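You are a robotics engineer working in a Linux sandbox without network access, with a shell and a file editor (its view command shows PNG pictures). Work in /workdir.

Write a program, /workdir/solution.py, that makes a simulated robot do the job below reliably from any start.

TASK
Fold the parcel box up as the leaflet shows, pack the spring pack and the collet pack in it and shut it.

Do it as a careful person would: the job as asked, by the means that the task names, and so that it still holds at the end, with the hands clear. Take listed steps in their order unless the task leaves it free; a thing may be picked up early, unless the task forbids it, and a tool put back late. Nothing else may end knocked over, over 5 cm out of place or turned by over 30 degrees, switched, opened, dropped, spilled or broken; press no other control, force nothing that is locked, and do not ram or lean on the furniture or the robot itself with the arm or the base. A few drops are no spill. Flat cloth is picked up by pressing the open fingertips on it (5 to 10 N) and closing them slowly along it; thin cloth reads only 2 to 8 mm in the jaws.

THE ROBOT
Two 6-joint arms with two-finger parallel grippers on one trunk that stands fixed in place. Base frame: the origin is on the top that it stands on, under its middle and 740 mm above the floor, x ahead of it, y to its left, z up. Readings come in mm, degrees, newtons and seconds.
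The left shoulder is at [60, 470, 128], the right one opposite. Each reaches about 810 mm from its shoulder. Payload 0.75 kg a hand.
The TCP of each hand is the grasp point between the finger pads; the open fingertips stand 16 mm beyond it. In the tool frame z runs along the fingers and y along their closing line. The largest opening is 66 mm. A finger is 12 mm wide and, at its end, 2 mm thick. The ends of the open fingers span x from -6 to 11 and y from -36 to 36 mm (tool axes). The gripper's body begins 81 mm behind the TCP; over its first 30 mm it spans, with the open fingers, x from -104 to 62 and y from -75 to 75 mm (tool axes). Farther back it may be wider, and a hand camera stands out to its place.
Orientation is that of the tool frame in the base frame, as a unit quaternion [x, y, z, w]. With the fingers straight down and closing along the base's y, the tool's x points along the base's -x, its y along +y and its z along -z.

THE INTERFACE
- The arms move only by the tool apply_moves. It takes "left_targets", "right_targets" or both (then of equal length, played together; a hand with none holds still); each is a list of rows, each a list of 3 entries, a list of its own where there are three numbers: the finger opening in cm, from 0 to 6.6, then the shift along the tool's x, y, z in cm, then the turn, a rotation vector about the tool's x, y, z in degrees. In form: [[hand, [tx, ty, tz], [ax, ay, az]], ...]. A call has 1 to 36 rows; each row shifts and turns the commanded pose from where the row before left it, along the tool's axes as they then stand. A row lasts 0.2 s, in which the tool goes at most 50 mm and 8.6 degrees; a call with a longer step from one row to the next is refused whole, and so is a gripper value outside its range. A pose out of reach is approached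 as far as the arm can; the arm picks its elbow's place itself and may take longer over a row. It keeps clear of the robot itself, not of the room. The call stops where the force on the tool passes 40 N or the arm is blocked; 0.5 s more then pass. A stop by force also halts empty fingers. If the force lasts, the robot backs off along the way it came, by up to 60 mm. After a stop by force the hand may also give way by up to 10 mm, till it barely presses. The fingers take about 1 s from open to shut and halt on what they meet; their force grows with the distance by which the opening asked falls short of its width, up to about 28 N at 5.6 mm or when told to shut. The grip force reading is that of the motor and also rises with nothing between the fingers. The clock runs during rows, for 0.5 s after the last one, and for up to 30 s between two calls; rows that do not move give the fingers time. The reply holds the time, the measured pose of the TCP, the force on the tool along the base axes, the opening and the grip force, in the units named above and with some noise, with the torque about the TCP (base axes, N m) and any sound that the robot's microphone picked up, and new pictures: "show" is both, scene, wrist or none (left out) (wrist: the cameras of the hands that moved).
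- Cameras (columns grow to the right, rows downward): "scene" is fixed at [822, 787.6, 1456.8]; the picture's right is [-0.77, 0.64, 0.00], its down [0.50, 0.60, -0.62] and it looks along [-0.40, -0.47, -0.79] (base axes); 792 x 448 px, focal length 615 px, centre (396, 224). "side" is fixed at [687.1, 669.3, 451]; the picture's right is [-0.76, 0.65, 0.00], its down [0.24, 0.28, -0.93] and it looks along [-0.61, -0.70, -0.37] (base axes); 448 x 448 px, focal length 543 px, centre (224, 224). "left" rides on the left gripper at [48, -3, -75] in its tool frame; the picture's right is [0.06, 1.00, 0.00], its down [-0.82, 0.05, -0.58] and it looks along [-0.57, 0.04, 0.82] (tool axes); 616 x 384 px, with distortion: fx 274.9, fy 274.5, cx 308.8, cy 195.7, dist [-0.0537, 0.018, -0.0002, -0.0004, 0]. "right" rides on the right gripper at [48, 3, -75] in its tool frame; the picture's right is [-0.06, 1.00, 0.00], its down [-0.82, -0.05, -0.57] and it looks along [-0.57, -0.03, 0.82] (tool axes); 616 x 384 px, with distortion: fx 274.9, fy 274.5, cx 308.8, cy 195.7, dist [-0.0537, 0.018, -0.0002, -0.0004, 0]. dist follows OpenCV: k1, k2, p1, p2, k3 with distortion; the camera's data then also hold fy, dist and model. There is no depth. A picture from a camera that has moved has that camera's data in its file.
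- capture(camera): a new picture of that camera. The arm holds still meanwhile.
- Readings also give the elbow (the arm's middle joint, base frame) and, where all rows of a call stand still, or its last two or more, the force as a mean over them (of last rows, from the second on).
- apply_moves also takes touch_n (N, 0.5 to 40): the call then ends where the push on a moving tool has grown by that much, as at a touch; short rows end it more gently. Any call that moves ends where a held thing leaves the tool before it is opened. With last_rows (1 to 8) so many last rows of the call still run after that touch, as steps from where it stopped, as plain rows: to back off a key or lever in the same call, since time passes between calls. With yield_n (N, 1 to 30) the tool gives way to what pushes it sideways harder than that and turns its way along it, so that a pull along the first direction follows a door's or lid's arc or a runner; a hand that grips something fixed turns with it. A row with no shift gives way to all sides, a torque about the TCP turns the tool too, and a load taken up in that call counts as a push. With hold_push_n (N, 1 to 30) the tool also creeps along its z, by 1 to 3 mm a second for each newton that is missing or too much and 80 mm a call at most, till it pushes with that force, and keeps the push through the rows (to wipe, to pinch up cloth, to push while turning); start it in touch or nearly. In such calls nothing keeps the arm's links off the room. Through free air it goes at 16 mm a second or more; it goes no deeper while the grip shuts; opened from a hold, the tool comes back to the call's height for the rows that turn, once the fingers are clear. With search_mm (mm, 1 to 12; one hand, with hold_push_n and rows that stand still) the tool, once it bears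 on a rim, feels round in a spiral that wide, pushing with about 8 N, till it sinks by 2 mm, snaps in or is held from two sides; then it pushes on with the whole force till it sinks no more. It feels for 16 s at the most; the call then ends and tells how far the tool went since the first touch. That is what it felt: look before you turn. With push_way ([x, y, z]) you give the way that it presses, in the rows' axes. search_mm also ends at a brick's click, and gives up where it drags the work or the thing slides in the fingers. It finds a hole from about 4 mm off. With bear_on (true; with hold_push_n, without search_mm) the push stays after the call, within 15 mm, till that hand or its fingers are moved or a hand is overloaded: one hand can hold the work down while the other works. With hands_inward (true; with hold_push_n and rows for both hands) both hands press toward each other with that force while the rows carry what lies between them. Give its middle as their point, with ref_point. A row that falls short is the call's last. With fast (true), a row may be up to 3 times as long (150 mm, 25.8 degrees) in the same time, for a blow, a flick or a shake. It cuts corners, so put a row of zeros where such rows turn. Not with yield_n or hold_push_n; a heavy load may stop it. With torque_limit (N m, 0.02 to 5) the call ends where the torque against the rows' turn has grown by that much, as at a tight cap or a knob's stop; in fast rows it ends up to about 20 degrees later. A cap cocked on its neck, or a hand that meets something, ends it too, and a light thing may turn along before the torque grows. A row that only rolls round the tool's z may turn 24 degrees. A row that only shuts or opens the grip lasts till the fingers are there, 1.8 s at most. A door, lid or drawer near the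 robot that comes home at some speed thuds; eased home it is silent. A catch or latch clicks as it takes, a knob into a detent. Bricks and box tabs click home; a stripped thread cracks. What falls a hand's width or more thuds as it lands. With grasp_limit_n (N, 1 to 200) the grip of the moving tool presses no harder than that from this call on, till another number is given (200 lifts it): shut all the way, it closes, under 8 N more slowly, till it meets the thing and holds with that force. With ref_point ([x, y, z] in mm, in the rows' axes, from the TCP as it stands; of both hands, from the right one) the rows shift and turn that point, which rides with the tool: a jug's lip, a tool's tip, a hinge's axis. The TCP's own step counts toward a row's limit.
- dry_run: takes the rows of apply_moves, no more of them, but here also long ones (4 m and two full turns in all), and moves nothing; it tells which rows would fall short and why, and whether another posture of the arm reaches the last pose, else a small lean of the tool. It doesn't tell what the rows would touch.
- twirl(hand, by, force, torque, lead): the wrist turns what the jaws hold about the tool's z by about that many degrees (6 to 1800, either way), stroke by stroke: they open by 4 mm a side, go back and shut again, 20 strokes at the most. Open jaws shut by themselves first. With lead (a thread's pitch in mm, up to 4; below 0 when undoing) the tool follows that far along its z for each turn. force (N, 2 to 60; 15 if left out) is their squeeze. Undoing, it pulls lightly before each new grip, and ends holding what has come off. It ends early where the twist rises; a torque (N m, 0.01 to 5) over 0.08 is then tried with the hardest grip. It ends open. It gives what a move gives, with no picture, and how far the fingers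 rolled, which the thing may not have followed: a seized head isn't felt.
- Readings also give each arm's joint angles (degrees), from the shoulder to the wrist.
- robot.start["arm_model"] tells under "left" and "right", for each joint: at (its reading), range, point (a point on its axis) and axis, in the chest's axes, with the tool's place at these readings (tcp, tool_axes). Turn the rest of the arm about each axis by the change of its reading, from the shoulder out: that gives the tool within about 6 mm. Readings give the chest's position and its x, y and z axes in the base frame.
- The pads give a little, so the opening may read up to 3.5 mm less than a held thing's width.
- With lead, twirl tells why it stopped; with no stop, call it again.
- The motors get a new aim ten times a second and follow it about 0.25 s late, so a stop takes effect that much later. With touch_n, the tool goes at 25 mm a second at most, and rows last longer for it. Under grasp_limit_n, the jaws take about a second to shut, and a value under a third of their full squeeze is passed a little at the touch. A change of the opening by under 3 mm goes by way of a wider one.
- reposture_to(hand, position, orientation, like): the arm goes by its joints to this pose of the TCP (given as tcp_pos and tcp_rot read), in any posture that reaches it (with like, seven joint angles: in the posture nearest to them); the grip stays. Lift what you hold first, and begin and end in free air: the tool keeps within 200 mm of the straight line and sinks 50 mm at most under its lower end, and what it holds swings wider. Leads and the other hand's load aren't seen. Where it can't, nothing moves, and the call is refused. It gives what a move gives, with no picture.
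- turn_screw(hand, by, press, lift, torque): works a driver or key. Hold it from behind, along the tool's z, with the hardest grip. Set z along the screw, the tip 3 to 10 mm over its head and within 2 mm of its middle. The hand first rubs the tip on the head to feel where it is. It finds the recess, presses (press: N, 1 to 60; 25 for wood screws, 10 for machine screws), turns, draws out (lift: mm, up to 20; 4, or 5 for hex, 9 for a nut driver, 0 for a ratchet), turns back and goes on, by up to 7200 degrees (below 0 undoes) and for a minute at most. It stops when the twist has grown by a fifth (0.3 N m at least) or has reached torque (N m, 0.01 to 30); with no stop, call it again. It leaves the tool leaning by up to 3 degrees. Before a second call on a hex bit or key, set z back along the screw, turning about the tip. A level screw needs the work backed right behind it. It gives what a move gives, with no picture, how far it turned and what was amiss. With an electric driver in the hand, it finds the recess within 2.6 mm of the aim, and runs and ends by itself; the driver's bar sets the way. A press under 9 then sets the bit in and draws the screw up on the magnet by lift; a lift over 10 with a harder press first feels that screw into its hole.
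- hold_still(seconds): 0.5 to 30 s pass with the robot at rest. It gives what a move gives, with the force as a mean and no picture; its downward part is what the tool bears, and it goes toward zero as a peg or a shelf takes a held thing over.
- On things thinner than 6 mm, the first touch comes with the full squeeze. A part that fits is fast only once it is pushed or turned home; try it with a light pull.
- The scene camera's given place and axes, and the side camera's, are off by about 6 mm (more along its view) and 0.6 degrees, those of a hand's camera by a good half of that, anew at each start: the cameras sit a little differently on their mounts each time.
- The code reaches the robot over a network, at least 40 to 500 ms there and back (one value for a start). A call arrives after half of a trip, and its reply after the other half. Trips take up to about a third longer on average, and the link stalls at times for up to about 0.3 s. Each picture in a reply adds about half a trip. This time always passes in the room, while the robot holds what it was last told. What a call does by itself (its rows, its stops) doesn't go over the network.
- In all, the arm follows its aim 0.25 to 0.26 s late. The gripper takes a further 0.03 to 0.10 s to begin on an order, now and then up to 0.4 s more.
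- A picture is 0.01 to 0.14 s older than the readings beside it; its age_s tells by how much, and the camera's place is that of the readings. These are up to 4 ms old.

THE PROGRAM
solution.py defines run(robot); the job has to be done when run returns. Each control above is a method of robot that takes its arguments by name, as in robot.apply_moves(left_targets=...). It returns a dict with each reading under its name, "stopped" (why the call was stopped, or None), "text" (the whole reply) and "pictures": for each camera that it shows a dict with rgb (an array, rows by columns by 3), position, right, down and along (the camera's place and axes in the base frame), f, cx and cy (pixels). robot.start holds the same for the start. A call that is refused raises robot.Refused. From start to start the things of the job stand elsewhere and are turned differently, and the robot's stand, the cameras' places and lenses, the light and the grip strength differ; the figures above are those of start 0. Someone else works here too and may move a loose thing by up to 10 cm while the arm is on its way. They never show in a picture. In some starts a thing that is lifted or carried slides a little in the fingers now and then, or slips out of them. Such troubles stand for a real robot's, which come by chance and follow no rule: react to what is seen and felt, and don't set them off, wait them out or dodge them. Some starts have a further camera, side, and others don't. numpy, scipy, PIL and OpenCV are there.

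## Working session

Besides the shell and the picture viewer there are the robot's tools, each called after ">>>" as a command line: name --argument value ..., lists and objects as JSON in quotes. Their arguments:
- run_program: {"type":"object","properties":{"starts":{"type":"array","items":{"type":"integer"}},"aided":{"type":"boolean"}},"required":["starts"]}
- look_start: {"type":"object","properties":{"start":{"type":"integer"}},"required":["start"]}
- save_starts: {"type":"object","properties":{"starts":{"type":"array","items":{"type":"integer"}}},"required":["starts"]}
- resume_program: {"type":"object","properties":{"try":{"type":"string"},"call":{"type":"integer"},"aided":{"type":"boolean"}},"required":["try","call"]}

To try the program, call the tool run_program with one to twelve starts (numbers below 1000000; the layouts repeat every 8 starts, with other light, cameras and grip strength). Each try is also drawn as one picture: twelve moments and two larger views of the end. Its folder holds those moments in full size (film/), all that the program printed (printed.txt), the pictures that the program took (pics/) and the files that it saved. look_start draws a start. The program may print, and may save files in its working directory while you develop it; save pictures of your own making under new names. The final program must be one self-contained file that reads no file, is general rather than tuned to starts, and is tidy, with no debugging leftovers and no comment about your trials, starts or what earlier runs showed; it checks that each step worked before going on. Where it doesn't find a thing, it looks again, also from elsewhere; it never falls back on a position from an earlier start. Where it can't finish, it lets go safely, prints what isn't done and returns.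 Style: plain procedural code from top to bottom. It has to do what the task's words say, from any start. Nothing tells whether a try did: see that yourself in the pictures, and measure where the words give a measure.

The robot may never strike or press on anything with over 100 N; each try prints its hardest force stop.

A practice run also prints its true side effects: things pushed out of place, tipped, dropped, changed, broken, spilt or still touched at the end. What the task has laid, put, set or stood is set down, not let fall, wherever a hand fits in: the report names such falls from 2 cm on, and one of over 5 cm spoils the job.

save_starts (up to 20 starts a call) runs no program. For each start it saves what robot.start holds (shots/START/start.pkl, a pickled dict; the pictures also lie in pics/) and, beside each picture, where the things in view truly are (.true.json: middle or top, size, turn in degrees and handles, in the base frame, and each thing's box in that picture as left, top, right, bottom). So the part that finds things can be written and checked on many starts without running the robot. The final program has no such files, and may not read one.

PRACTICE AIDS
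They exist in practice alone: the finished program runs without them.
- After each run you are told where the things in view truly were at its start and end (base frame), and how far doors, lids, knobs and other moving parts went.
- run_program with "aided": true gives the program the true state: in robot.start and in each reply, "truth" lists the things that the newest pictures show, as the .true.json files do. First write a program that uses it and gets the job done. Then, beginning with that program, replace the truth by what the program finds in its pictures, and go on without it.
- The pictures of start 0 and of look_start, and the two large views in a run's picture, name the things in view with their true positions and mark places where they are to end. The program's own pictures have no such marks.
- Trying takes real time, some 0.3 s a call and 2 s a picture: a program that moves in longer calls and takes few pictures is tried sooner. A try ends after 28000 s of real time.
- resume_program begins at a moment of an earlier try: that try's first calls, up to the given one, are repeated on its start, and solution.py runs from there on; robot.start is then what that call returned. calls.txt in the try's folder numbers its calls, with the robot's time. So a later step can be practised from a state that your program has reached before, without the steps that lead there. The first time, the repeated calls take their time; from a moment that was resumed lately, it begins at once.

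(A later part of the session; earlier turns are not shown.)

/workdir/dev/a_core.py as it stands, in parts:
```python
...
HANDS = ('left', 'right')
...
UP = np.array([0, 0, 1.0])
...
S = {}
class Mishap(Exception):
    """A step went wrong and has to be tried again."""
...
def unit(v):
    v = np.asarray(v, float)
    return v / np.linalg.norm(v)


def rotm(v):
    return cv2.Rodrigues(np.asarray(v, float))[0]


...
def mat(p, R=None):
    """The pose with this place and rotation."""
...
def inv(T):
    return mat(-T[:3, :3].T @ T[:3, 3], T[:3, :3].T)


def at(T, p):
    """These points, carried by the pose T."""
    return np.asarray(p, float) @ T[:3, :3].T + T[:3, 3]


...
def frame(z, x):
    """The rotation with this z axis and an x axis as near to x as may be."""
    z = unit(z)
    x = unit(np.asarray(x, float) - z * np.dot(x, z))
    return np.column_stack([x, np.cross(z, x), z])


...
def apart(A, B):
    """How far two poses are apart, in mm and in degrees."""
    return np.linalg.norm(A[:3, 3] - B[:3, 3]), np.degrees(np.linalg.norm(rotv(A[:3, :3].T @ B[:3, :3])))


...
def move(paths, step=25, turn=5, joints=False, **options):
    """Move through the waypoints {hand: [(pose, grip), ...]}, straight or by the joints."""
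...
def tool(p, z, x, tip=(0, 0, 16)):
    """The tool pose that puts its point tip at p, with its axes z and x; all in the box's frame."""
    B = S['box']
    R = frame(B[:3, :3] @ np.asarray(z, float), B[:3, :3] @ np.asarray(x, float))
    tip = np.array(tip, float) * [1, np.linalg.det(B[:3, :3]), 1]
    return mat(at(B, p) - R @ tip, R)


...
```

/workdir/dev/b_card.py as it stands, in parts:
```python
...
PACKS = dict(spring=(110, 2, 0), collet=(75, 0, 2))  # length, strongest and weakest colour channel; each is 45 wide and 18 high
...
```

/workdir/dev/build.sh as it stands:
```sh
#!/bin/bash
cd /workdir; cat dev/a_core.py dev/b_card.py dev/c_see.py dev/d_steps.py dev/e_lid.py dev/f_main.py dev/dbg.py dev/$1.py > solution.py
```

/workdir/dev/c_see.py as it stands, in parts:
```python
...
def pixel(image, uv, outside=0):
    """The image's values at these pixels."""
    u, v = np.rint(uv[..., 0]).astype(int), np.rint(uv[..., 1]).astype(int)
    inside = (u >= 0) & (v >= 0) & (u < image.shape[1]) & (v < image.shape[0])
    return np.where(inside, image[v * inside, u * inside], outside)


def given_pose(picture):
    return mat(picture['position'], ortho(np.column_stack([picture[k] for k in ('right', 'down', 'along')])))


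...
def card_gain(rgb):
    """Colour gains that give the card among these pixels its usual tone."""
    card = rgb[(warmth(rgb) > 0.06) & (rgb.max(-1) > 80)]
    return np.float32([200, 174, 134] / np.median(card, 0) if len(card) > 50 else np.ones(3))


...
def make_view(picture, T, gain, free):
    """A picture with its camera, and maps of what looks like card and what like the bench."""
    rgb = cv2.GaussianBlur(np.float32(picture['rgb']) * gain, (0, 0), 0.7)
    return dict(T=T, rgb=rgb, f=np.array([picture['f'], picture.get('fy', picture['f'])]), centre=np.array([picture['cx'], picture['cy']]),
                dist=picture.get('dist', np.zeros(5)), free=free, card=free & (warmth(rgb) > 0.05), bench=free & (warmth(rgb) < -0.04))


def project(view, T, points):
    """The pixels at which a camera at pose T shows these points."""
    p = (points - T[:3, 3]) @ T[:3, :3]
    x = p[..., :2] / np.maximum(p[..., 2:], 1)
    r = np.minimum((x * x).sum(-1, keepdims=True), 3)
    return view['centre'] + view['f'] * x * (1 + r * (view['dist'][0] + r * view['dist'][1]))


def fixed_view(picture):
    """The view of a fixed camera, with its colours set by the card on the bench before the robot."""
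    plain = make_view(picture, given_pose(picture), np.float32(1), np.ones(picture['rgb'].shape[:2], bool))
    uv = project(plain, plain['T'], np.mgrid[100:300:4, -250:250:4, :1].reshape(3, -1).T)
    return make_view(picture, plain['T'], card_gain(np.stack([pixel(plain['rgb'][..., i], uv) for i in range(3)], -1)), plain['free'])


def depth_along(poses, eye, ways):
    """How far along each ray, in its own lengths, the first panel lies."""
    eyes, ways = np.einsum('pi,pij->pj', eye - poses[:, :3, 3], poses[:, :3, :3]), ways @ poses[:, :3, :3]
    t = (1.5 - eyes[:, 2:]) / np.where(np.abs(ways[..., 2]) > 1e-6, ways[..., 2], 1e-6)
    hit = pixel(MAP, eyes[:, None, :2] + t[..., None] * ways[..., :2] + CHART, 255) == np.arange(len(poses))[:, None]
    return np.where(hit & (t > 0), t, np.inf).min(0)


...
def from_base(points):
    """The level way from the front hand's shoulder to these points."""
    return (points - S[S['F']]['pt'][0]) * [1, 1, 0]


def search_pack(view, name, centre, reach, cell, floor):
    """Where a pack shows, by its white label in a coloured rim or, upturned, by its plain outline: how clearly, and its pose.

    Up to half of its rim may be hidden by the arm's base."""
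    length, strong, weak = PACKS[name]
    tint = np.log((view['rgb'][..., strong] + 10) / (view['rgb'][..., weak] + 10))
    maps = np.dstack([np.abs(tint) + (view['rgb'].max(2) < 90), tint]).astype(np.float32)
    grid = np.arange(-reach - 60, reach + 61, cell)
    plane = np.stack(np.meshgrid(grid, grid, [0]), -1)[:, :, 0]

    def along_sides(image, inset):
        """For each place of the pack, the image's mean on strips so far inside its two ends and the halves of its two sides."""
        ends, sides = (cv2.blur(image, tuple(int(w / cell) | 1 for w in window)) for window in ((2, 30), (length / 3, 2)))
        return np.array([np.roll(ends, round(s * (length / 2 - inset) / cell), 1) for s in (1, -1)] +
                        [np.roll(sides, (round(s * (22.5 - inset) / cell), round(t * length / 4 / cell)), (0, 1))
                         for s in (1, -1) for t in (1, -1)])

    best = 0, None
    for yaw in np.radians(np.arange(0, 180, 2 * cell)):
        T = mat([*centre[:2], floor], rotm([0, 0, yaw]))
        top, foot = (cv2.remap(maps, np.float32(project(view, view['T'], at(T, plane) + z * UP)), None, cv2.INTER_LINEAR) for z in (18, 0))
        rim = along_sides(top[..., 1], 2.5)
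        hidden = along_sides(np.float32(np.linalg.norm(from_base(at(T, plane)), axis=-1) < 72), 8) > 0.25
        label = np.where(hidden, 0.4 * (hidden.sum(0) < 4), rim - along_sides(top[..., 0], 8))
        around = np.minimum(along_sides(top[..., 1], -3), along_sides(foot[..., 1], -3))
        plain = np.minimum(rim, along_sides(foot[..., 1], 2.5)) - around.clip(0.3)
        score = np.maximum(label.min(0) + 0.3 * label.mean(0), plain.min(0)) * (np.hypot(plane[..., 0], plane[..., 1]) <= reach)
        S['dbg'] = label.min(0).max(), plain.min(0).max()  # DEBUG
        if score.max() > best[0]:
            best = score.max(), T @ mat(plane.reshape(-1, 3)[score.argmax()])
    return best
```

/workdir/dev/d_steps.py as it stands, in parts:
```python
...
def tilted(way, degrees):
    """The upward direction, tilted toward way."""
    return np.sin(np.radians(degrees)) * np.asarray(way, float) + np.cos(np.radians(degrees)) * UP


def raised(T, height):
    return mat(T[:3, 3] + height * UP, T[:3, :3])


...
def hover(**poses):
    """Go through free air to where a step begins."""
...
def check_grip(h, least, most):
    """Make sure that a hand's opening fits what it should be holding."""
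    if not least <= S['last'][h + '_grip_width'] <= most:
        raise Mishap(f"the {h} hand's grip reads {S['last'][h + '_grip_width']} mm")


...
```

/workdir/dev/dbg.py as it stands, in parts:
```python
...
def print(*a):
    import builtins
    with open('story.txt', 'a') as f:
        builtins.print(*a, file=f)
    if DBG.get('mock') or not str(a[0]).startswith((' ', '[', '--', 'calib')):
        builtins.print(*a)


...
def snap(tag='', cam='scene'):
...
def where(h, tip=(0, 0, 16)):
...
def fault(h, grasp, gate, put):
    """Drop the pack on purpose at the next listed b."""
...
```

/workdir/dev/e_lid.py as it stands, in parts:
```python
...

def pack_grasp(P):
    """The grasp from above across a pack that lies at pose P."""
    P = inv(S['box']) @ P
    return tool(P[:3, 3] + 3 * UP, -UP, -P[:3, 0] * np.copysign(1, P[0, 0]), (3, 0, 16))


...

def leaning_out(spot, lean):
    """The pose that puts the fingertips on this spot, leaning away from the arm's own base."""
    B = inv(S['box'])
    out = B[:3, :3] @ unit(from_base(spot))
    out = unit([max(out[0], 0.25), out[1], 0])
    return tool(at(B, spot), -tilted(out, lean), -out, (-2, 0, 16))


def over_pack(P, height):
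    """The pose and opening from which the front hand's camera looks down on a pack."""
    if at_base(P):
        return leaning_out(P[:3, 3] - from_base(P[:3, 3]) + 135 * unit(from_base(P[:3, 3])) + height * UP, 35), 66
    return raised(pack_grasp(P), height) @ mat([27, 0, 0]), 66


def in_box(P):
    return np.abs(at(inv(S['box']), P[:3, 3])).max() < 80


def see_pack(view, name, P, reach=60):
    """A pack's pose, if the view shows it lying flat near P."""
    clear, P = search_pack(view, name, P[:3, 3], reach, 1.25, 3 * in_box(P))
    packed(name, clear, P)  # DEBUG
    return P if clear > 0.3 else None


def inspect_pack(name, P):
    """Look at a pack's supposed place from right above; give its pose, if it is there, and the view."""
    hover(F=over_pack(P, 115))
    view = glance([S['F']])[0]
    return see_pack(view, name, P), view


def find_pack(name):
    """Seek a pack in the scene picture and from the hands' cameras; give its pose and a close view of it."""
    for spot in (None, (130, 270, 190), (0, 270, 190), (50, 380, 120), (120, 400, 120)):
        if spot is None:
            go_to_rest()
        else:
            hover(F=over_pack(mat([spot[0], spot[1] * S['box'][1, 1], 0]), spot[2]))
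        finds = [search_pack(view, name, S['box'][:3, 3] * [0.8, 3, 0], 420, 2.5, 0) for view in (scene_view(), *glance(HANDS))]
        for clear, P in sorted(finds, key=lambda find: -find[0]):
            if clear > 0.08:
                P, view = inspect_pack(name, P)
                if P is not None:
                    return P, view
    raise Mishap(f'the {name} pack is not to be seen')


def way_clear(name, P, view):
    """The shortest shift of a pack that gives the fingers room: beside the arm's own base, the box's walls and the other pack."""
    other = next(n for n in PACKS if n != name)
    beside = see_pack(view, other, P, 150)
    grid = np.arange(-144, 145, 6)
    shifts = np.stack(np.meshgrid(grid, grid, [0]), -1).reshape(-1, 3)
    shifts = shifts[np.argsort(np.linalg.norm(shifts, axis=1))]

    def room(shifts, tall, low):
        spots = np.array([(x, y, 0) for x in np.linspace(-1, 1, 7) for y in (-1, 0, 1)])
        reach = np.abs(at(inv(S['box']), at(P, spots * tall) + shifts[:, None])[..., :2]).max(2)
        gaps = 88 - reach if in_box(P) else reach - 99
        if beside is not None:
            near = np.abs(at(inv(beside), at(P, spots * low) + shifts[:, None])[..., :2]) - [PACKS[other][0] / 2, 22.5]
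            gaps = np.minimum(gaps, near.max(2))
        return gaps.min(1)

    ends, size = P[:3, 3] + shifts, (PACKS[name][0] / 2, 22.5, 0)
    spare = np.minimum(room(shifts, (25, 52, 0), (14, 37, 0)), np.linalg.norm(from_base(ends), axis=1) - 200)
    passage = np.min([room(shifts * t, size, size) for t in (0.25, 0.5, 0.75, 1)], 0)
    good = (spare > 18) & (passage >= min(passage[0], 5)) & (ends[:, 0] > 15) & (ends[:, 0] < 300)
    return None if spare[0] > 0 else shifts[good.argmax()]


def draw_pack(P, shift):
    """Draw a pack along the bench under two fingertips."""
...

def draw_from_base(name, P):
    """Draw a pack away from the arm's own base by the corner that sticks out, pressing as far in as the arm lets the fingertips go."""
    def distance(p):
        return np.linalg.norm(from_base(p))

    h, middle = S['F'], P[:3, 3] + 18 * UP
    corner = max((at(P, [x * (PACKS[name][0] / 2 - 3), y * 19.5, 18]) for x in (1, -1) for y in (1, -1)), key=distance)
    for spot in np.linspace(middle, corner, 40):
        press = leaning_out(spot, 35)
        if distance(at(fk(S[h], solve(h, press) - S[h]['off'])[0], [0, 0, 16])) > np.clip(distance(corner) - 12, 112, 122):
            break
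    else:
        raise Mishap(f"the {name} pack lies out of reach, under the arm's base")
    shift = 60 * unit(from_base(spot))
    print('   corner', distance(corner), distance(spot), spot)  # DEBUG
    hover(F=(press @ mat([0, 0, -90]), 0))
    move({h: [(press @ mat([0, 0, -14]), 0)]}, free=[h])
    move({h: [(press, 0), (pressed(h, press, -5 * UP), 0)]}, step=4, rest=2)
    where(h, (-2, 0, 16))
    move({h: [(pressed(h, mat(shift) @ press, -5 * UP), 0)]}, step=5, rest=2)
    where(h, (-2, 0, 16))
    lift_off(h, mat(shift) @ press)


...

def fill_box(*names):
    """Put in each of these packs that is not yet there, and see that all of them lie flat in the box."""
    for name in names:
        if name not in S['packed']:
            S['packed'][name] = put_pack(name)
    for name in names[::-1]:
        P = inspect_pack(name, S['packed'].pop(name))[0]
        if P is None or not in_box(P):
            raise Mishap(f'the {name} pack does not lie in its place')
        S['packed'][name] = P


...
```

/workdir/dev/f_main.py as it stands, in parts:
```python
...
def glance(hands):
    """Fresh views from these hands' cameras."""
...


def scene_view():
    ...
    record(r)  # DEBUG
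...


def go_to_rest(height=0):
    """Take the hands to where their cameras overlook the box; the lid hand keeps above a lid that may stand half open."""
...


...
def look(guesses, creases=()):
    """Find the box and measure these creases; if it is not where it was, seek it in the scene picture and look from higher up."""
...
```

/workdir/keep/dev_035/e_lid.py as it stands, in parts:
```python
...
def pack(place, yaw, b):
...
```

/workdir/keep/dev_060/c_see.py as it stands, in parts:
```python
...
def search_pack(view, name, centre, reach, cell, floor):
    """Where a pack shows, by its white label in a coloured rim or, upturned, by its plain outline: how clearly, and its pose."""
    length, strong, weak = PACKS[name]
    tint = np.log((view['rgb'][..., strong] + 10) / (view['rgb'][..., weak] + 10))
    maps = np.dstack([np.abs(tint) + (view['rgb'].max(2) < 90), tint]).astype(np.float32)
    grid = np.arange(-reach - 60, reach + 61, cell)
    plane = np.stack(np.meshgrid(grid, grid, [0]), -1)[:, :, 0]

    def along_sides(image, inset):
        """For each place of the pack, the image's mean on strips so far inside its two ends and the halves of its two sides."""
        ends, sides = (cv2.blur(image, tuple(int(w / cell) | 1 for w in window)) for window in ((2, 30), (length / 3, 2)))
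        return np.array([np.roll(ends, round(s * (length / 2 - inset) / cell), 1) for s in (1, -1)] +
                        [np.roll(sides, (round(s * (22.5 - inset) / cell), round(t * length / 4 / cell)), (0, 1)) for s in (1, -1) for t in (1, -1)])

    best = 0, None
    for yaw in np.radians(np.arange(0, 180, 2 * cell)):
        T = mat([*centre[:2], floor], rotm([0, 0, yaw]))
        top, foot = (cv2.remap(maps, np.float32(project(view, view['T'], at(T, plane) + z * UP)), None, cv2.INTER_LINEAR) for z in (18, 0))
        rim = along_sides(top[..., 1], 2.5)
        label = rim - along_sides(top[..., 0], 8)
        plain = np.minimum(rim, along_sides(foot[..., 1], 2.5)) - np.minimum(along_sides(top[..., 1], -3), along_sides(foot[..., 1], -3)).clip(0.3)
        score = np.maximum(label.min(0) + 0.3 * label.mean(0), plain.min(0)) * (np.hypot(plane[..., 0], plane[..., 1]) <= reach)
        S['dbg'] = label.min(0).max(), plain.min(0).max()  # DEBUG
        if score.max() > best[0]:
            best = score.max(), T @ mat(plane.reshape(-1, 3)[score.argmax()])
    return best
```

View /workdir/m.png

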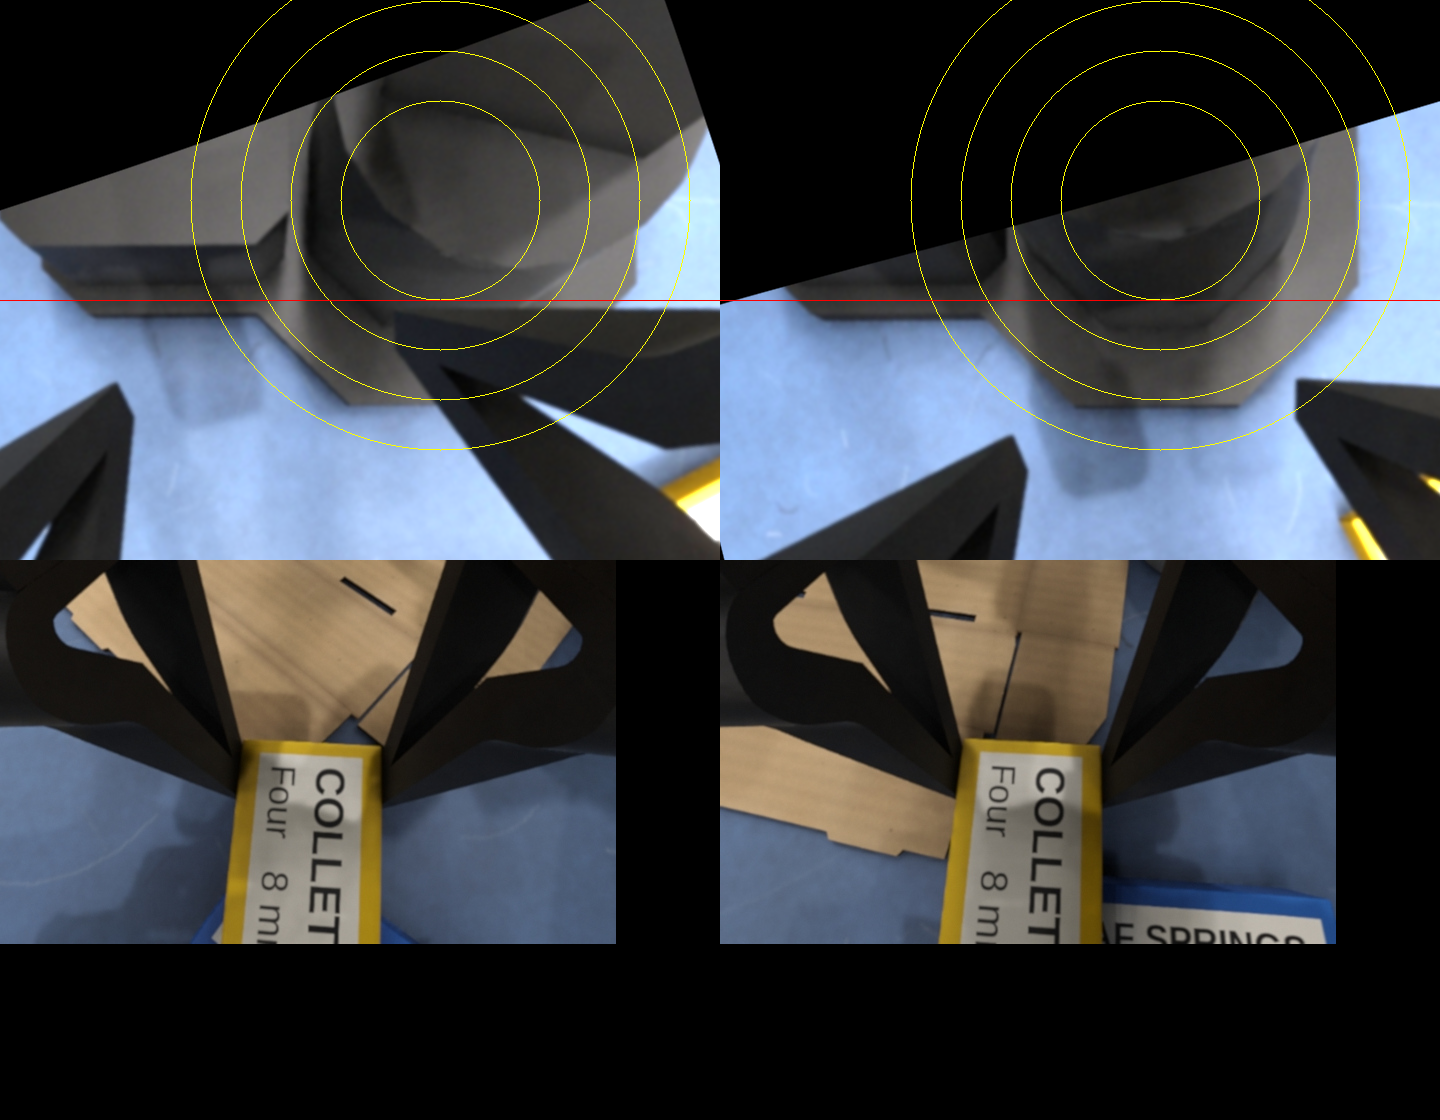

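```bash
cd /workdir
python3 - <<'E'
p='dev/c_see.py'; s=open(p).read()
s=s.replace('''how clearly, and its pose.

    Up to half of its rim may be hidden by the arm's base."""''','''how clearly, and its pose."""''')
s=s.replace('''        hidden = along_sides(np.float32(np.linalg.norm(from_base(at(T, plane)), axis=-1) < 72), 8) > 0.25
        label = np.where(hidden, 0.4 * (hidden.sum(0) < 4), rim - along_sides(top[..., 0], 8))
''','''        label = rim - along_sides(top[..., 0], 8)
''')
s=s.replace('''def search_pack(''','''def off_base(point):
    """The level way to a point from the front hand's base, which reaches back behind the shoulder."""
    return np.maximum(from_base(point), [0, -np.inf, 0])


def search_pack(''')
s=s.rstrip('\n')+'''


def search_foot(view, name):
    """The spot beside the arm's turret where most of a pack shows on the base's dark foot, if any of its coloured rim does."""
    _, strong, weak = PACKS[name]
    side, best = np.sign(S['box'][1, 1]), (0.05, None)
    ways = [(x, -76, 0) for x in range(-60, 0, 6)] + [76 * rotm([0, 0, a])[:, 0] for a in np.radians(range(-90, 0, 5))]
    for spot in S[S['F']]['pt'][0] * [1, 1, 0] + np.multiply(ways, [1, side, 0]):
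        patch = at(mat(spot, frame(UP, off_base(spot))), np.mgrid[0:20, -20:21, 18:19].reshape(3, -1).T)
        rgb = colours(view, patch[np.linalg.norm(from_base(patch), axis=1) < 98])
        rim = (rgb[:, strong] > 70) & (rgb[:, strong] + 10 > 2 * (rgb[:, weak] + 10))
        shown = (rim | (rgb.max(1) > 110)).sum() / len(patch) * (rim.sum() > 12)
        S['dbg'] = S.get('foot', []).append((round(shown, 2), int(rim.sum()), int(np.median(rgb.max(1)))))  # DEBUG
        if shown > best[0]:
            best = shown, mat(spot)
    return best[1]
'''
old=s[s.index("def fixed_view"):s.index("def depth_along")]
new='''def colours(view, points):
    """The colours that a view shows at these points."""
    uv = project(view, view['T'], points)
    return np.stack([pixel(view['rgb'][..., i], uv) for i in range(3)], -1)


def fixed_view(picture):
    """The view of a fixed camera, with its colours set by the card on the bench before the robot."""
    plain = make_view(picture, given_pose(picture), np.float32(1), np.ones(picture['rgb'].shape[:2], bool))
    bench = np.mgrid[100:300:4, -250:250:4, :1].reshape(3, -1).T
    return make_view(picture, plain['T'], card_gain(colours(plain, bench)), plain['free'])


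'''
s=s.replace(old,new)
open(p,'w').write(s)

p='dev/e_lid.py'; s=open(p).read()
def cut(a,b,new):
    global s
    s=s[:s.index(a)]+new+s[s.index(b):]
cut('def pack_grasp','def leaning_out','''def other_pack(name):
    return next(n for n in PACKS if n != name)


def pack_grasp(P, lean=0, back=0):
    """The grasp across a pack that lies at pose P: from above, or leaning away from the mast and so far back from its middle."""
    P = inv(S['box']) @ P
    out = P[:3, 0] * np.copysign(1, P[0, 0])
    return tool(P[:3, 3] + (3 + lean / 14) * UP + back * out, -tilted(out, lean), -out, (3, 0, 16))


def at_base(P):
    return np.linalg.norm(off_base(P[:3, 3])) < 118


''')
s=s.replace('''        return leaning_out(P[:3, 3] - from_base(P[:3, 3]) + 135 * unit(from_base(P[:3, 3])) + height * UP, 35), 66''',
'''        return leaning_out(P[:3, 3] - off_base(P[:3, 3]) + 135 * unit(off_base(P[:3, 3])) + height * UP, 35), 66''')
cut('def inspect_pack','def way_clear','''def inspect_pack(name, P):
    """Look at a pack's supposed place from right above; give its pose (on the arm's base, a spot on it) or None, and the view."""
    hover(F=over_pack(P, 115))
    view = glance([S['F']])[0]
    seen = see_pack(view, name, P)
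    return search_foot(view, name) if seen is None and at_base(P) else seen, view


def likely_places(name):
    """Places where a pack may lie: first those that pictures from afar suggest, then those on the arm's own base."""
    side = np.sign(S['box'][1, 1])
    for x in (None, 130, 0):
        if x is None:
            go_to_rest()
        else:
            hover(F=over_pack(mat([x, 270 * side, 0]), 190))
        finds = [search_pack(view, name, S['box'][:3, 3] * [0.8, 3, 0], 420, 2.5, 0) for view in (scene_view(), *glance(HANDS))]
        yield from (P for clear, P in sorted(finds, key=lambda find: -find[0]) if clear > 0.08)
    yield from (mat(S[S['F']]['pt'][0] * [1, 1, 0] + [x, y * side, 0]) for x, y in ((-10, -90), (60, -70)))


def find_pack(name):
    """Seek a pack; give its pose and a close view of it."""
    for guess in likely_places(name):
        P, view = inspect_pack(name, guess)
        if P is not None:
            return P, view
    raise Mishap(f'the {name} pack is not to be seen')


''')
s=s.replace('''    other = next(n for n in PACKS if n != name)
    beside''','''    other = other_pack(name)
    beside''')
cut('def draw_from_base','def fill_box','''def draw_from_base(spot):
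    """Draw a pack off the arm's base, where the fingers may not go, by pressing the free end of the held pack on this spot of it."""
    h, out = S['F'], unit(off_base(spot))
    way = unit([max(out[0], 0.25), out[1], 0])

    def nose(along, z):
        """The pose that holds the pack nose down, with the lower edge of its free end so far along the way, at height z."""
        B = inv(S['box'])
        return tool(at(B, spot + along * way + z * UP), -tilted(B[:3, :3] @ out, 16), -B[:3, :3] @ out, (49, 0, 55)), 0

    hover(F=nose(45, 75))
    move({h: [nose(0, 27)]}, free=[h], rest=2)
    snap('above')
    move({h: [nose(0, 16), nose(0, 16), nose(70, 11)]}, step=4)
    snap('drawn'); where(h, (49, 0, 55))
    move({h: [nose(70, 75)]})
    check_grip(h, 40, 48)


def carry_pack(name, P, stuck):
    """Take a pack up and set it down in the free half of the box; give its place there. On the way it may free a stuck pack."""
    h, slant = S['F'], () if stuck is None else (30, 60 - PACKS[name][0] / 2)
    move({h: [over_pack(P, 25)]}, free=[h])
    P, before = see_pack(glance([h])[0], name, P), P
    if P is None or apart(P, before)[0] > 6:
        raise Mishap(f'the {name} pack has moved')
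    taken = any(at(inv(S['box']), Q[:3, 3])[1] < 0 for Q in S['packed'].values())
    place = mat(at(S['box'], [0, 33 if taken else -33, 3]), frame(UP, S['box'][:3, 0]))
    grasp, put, gate = (pack_grasp(T, *slant) for T in (P, place, mat(at(S['box'], [0, 135, 3]), place[:3, :3])))
    move({h: [(raised(grasp, 22), 60)]}, step=10)
    move({h: [(grasp, 60)]}, step=5, touch_n=22)
    move({h: [(None, 0)]}, rest=3)
    where(h)
    check_grip(h, 40, 48)
    fault(h, grasp, gate, put)  # DEBUG
    route = [grasp, put] if in_box(P) else [grasp, gate, put]
    if stuck is not None:
        move({h: [(raised(T, 75), 0) for T in (grasp, gate)]})
        draw_from_base(stuck[:3, 3])
        hover(F=(raised(gate, 75), 0))
        route = [put]
    move({h: [(raised(T, 75), 0) for T in route]})
    check_grip(h, 40, 48)
    move({h: [(raised(put, 26), 0)]}, free=[h])
    move({h: [(put, 0)]}, step=5)
    check_grip(h, 40, 48)
    move({h: [(None, 54)]}, rest=3)
    move({h: [(raised(put, 85), 54)]})
    return place


def put_pack(name, stuck=None):
    """Make room for the fingers round a pack and carry it into the box; give its place there."""
    other = other_pack(name)
    for _ in range(5):
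        P, view = inspect_pack(name, S['packed'].pop(name)) if name in S['packed'] else (None, None)
        if P is None:
            P, view = find_pack(name)
        shift = way_clear(name, P, view)
        if shift is not None and in_box(P):
            return P
        if at_base(P) and stuck is None:
            S['packed'][other] = put_pack(other, P)
        elif shift is None or not shift.any():
            return carry_pack(name, P, stuck)
        else:
            draw_pack(P, shift)
        look([S['folds']])
    raise Mishap(f'the {name} pack does not come clear')


''')
open(p,'w').write(s)
E
python3 - <<'E'
import numpy as np
# front lower edge in the tool frame for lean 30, tip 5.1 above the bench, overhang 60
l=np.radians(30); up=np.array([np.sin(l),-np.cos(l)]); fwd=np.array([np.cos(l),np.sin(l)])  # (x,z) tool
print(np.array([3,16])+60*fwd-5.1*up)
E
```

```text
[52.41152423 50.41672956]
```

```bash
cd /workdir; ls; ls dev keep; wc -l dev/*.py
```

```text
__pycache__
blank_avg.png
cache
cal2.pkl
dev
keep
m.png
m2.png
pics
runs
shots
solution.py
start0
story.txt
dev:
a_core.py
b_card.py
build.sh
c_see.py
core0.py
core1.py
d_steps.py
dbg.py
design.py
e_lid.py
exp1.py
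exp10.py
exp11.py
exp12.py
exp13.py
exp14.py
exp15.py
exp16.py
exp17.py
exp18.py
exp19.py
exp2.py
exp20.py
exp21.py
exp22.py
exp23.py
exp24.py
exp3.py
exp4.py
exp5.py
exp6.py
exp7.py
exp8.py
exp9.py
exp_cal.py
f_main.py
film.py
final.sh
fit0.py
fit1.py
fit2.py
fit3.py
fit4.py
g_run.py
h_head.py
kin.py
lint.py
margins.sh
mk_looks.py
mock.py
resume.sh
scan.py
sights.pkl
t_b75.py
t_base.py
t_cal.py
t_cast.py
t_cast2.py
t_cast3.py
t_fall.py
t_fall2.py
t_hook.py
t_lib.py
t_look.py
t_mixed.py
t_model.py
t_moves.py
t_ov.py
t_pack.py
t_prep.py
t_s71.py
t_show.py
t_sights.py
t_tr.py
t_tuck.py
t_tuck2.py
t_w2.py
t_wing.py
t_x.py
trace.py
truthfit.py
util.py

keep:
c_see_v1.py
dev_034
dev_035
dev_036
dev_040
dev_045
dev_052
dev_054
dev_060
dev_063
dev_078
dev_079
final_060.py
final_063.py
final_079.py
   334 dev/a_core.py
    42 dev/b_card.py
   342 dev/c_see.py
    99 dev/core0.py
   295 dev/core1.py
   321 dev/d_steps.py
   184 dev/dbg.py
    62 dev/design.py
   402 dev/e_lid.py
    25 dev/exp1.py
    22 dev/exp10.py
    51 dev/exp11.py
    65 dev/exp12.py
    15 dev/exp13.py
    49 dev/exp14.py
    28 dev/exp15.py
    26 dev/exp16.py
    43 dev/exp17.py
    52 dev/exp18.py
    78 dev/exp19.py
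    38 dev/exp2.py
    84 dev/exp20.py
    21 dev/exp21.py
    35 dev/exp22.py
    47 dev/exp23.py
    58 dev/exp24.py
    44 dev/exp3.py
    11 dev/exp4.py
     9 dev/exp5.py
    38 dev/exp6.py
    15 dev/exp7.py
    17 dev/exp8.py
    24 dev/exp9.py
    29 dev/exp_cal.py
   143 dev/f_main.py
    21 dev/film.py
    61 dev/fit0.py
    70 dev/fit1.py
    16 dev/fit2.py
    32 dev/fit3.py
    44 dev/fit4.py
    16 dev/g_run.py
     5 dev/h_head.py
     6 dev/kin.py
    18 dev/lint.py
    26 dev/mk_looks.py
   106 dev/mock.py
    26 dev/scan.py
    10 dev/t_b75.py
    17 dev/t_base.py
    21 dev/t_cal.py
    24 dev/t_cast.py
    17 dev/t_cast2.py
    17 dev/t_cast3.py
    12 dev/t_fall.py
     9 dev/t_fall2.py
    43 dev/t_hook.py
    33 dev/t_lib.py
    32 dev/t_look.py
    18 dev/t_mixed.py
    33 dev/t_model.py
    15 dev/t_moves.py
     9 dev/t_ov.py
    18 dev/t_pack.py
    16 dev/t_prep.py
    17 dev/t_s71.py
    13 dev/t_show.py
    17 dev/t_sights.py
    14 dev/t_tr.py
    11 dev/t_tuck.py
    11 dev/t_tuck2.py
    19 dev/t_w2.py
    23 dev/t_wing.py
    10 dev/t_x.py
    15 dev/trace.py
    28 dev/truthfit.py
    20 dev/util.py
  4137 total
```

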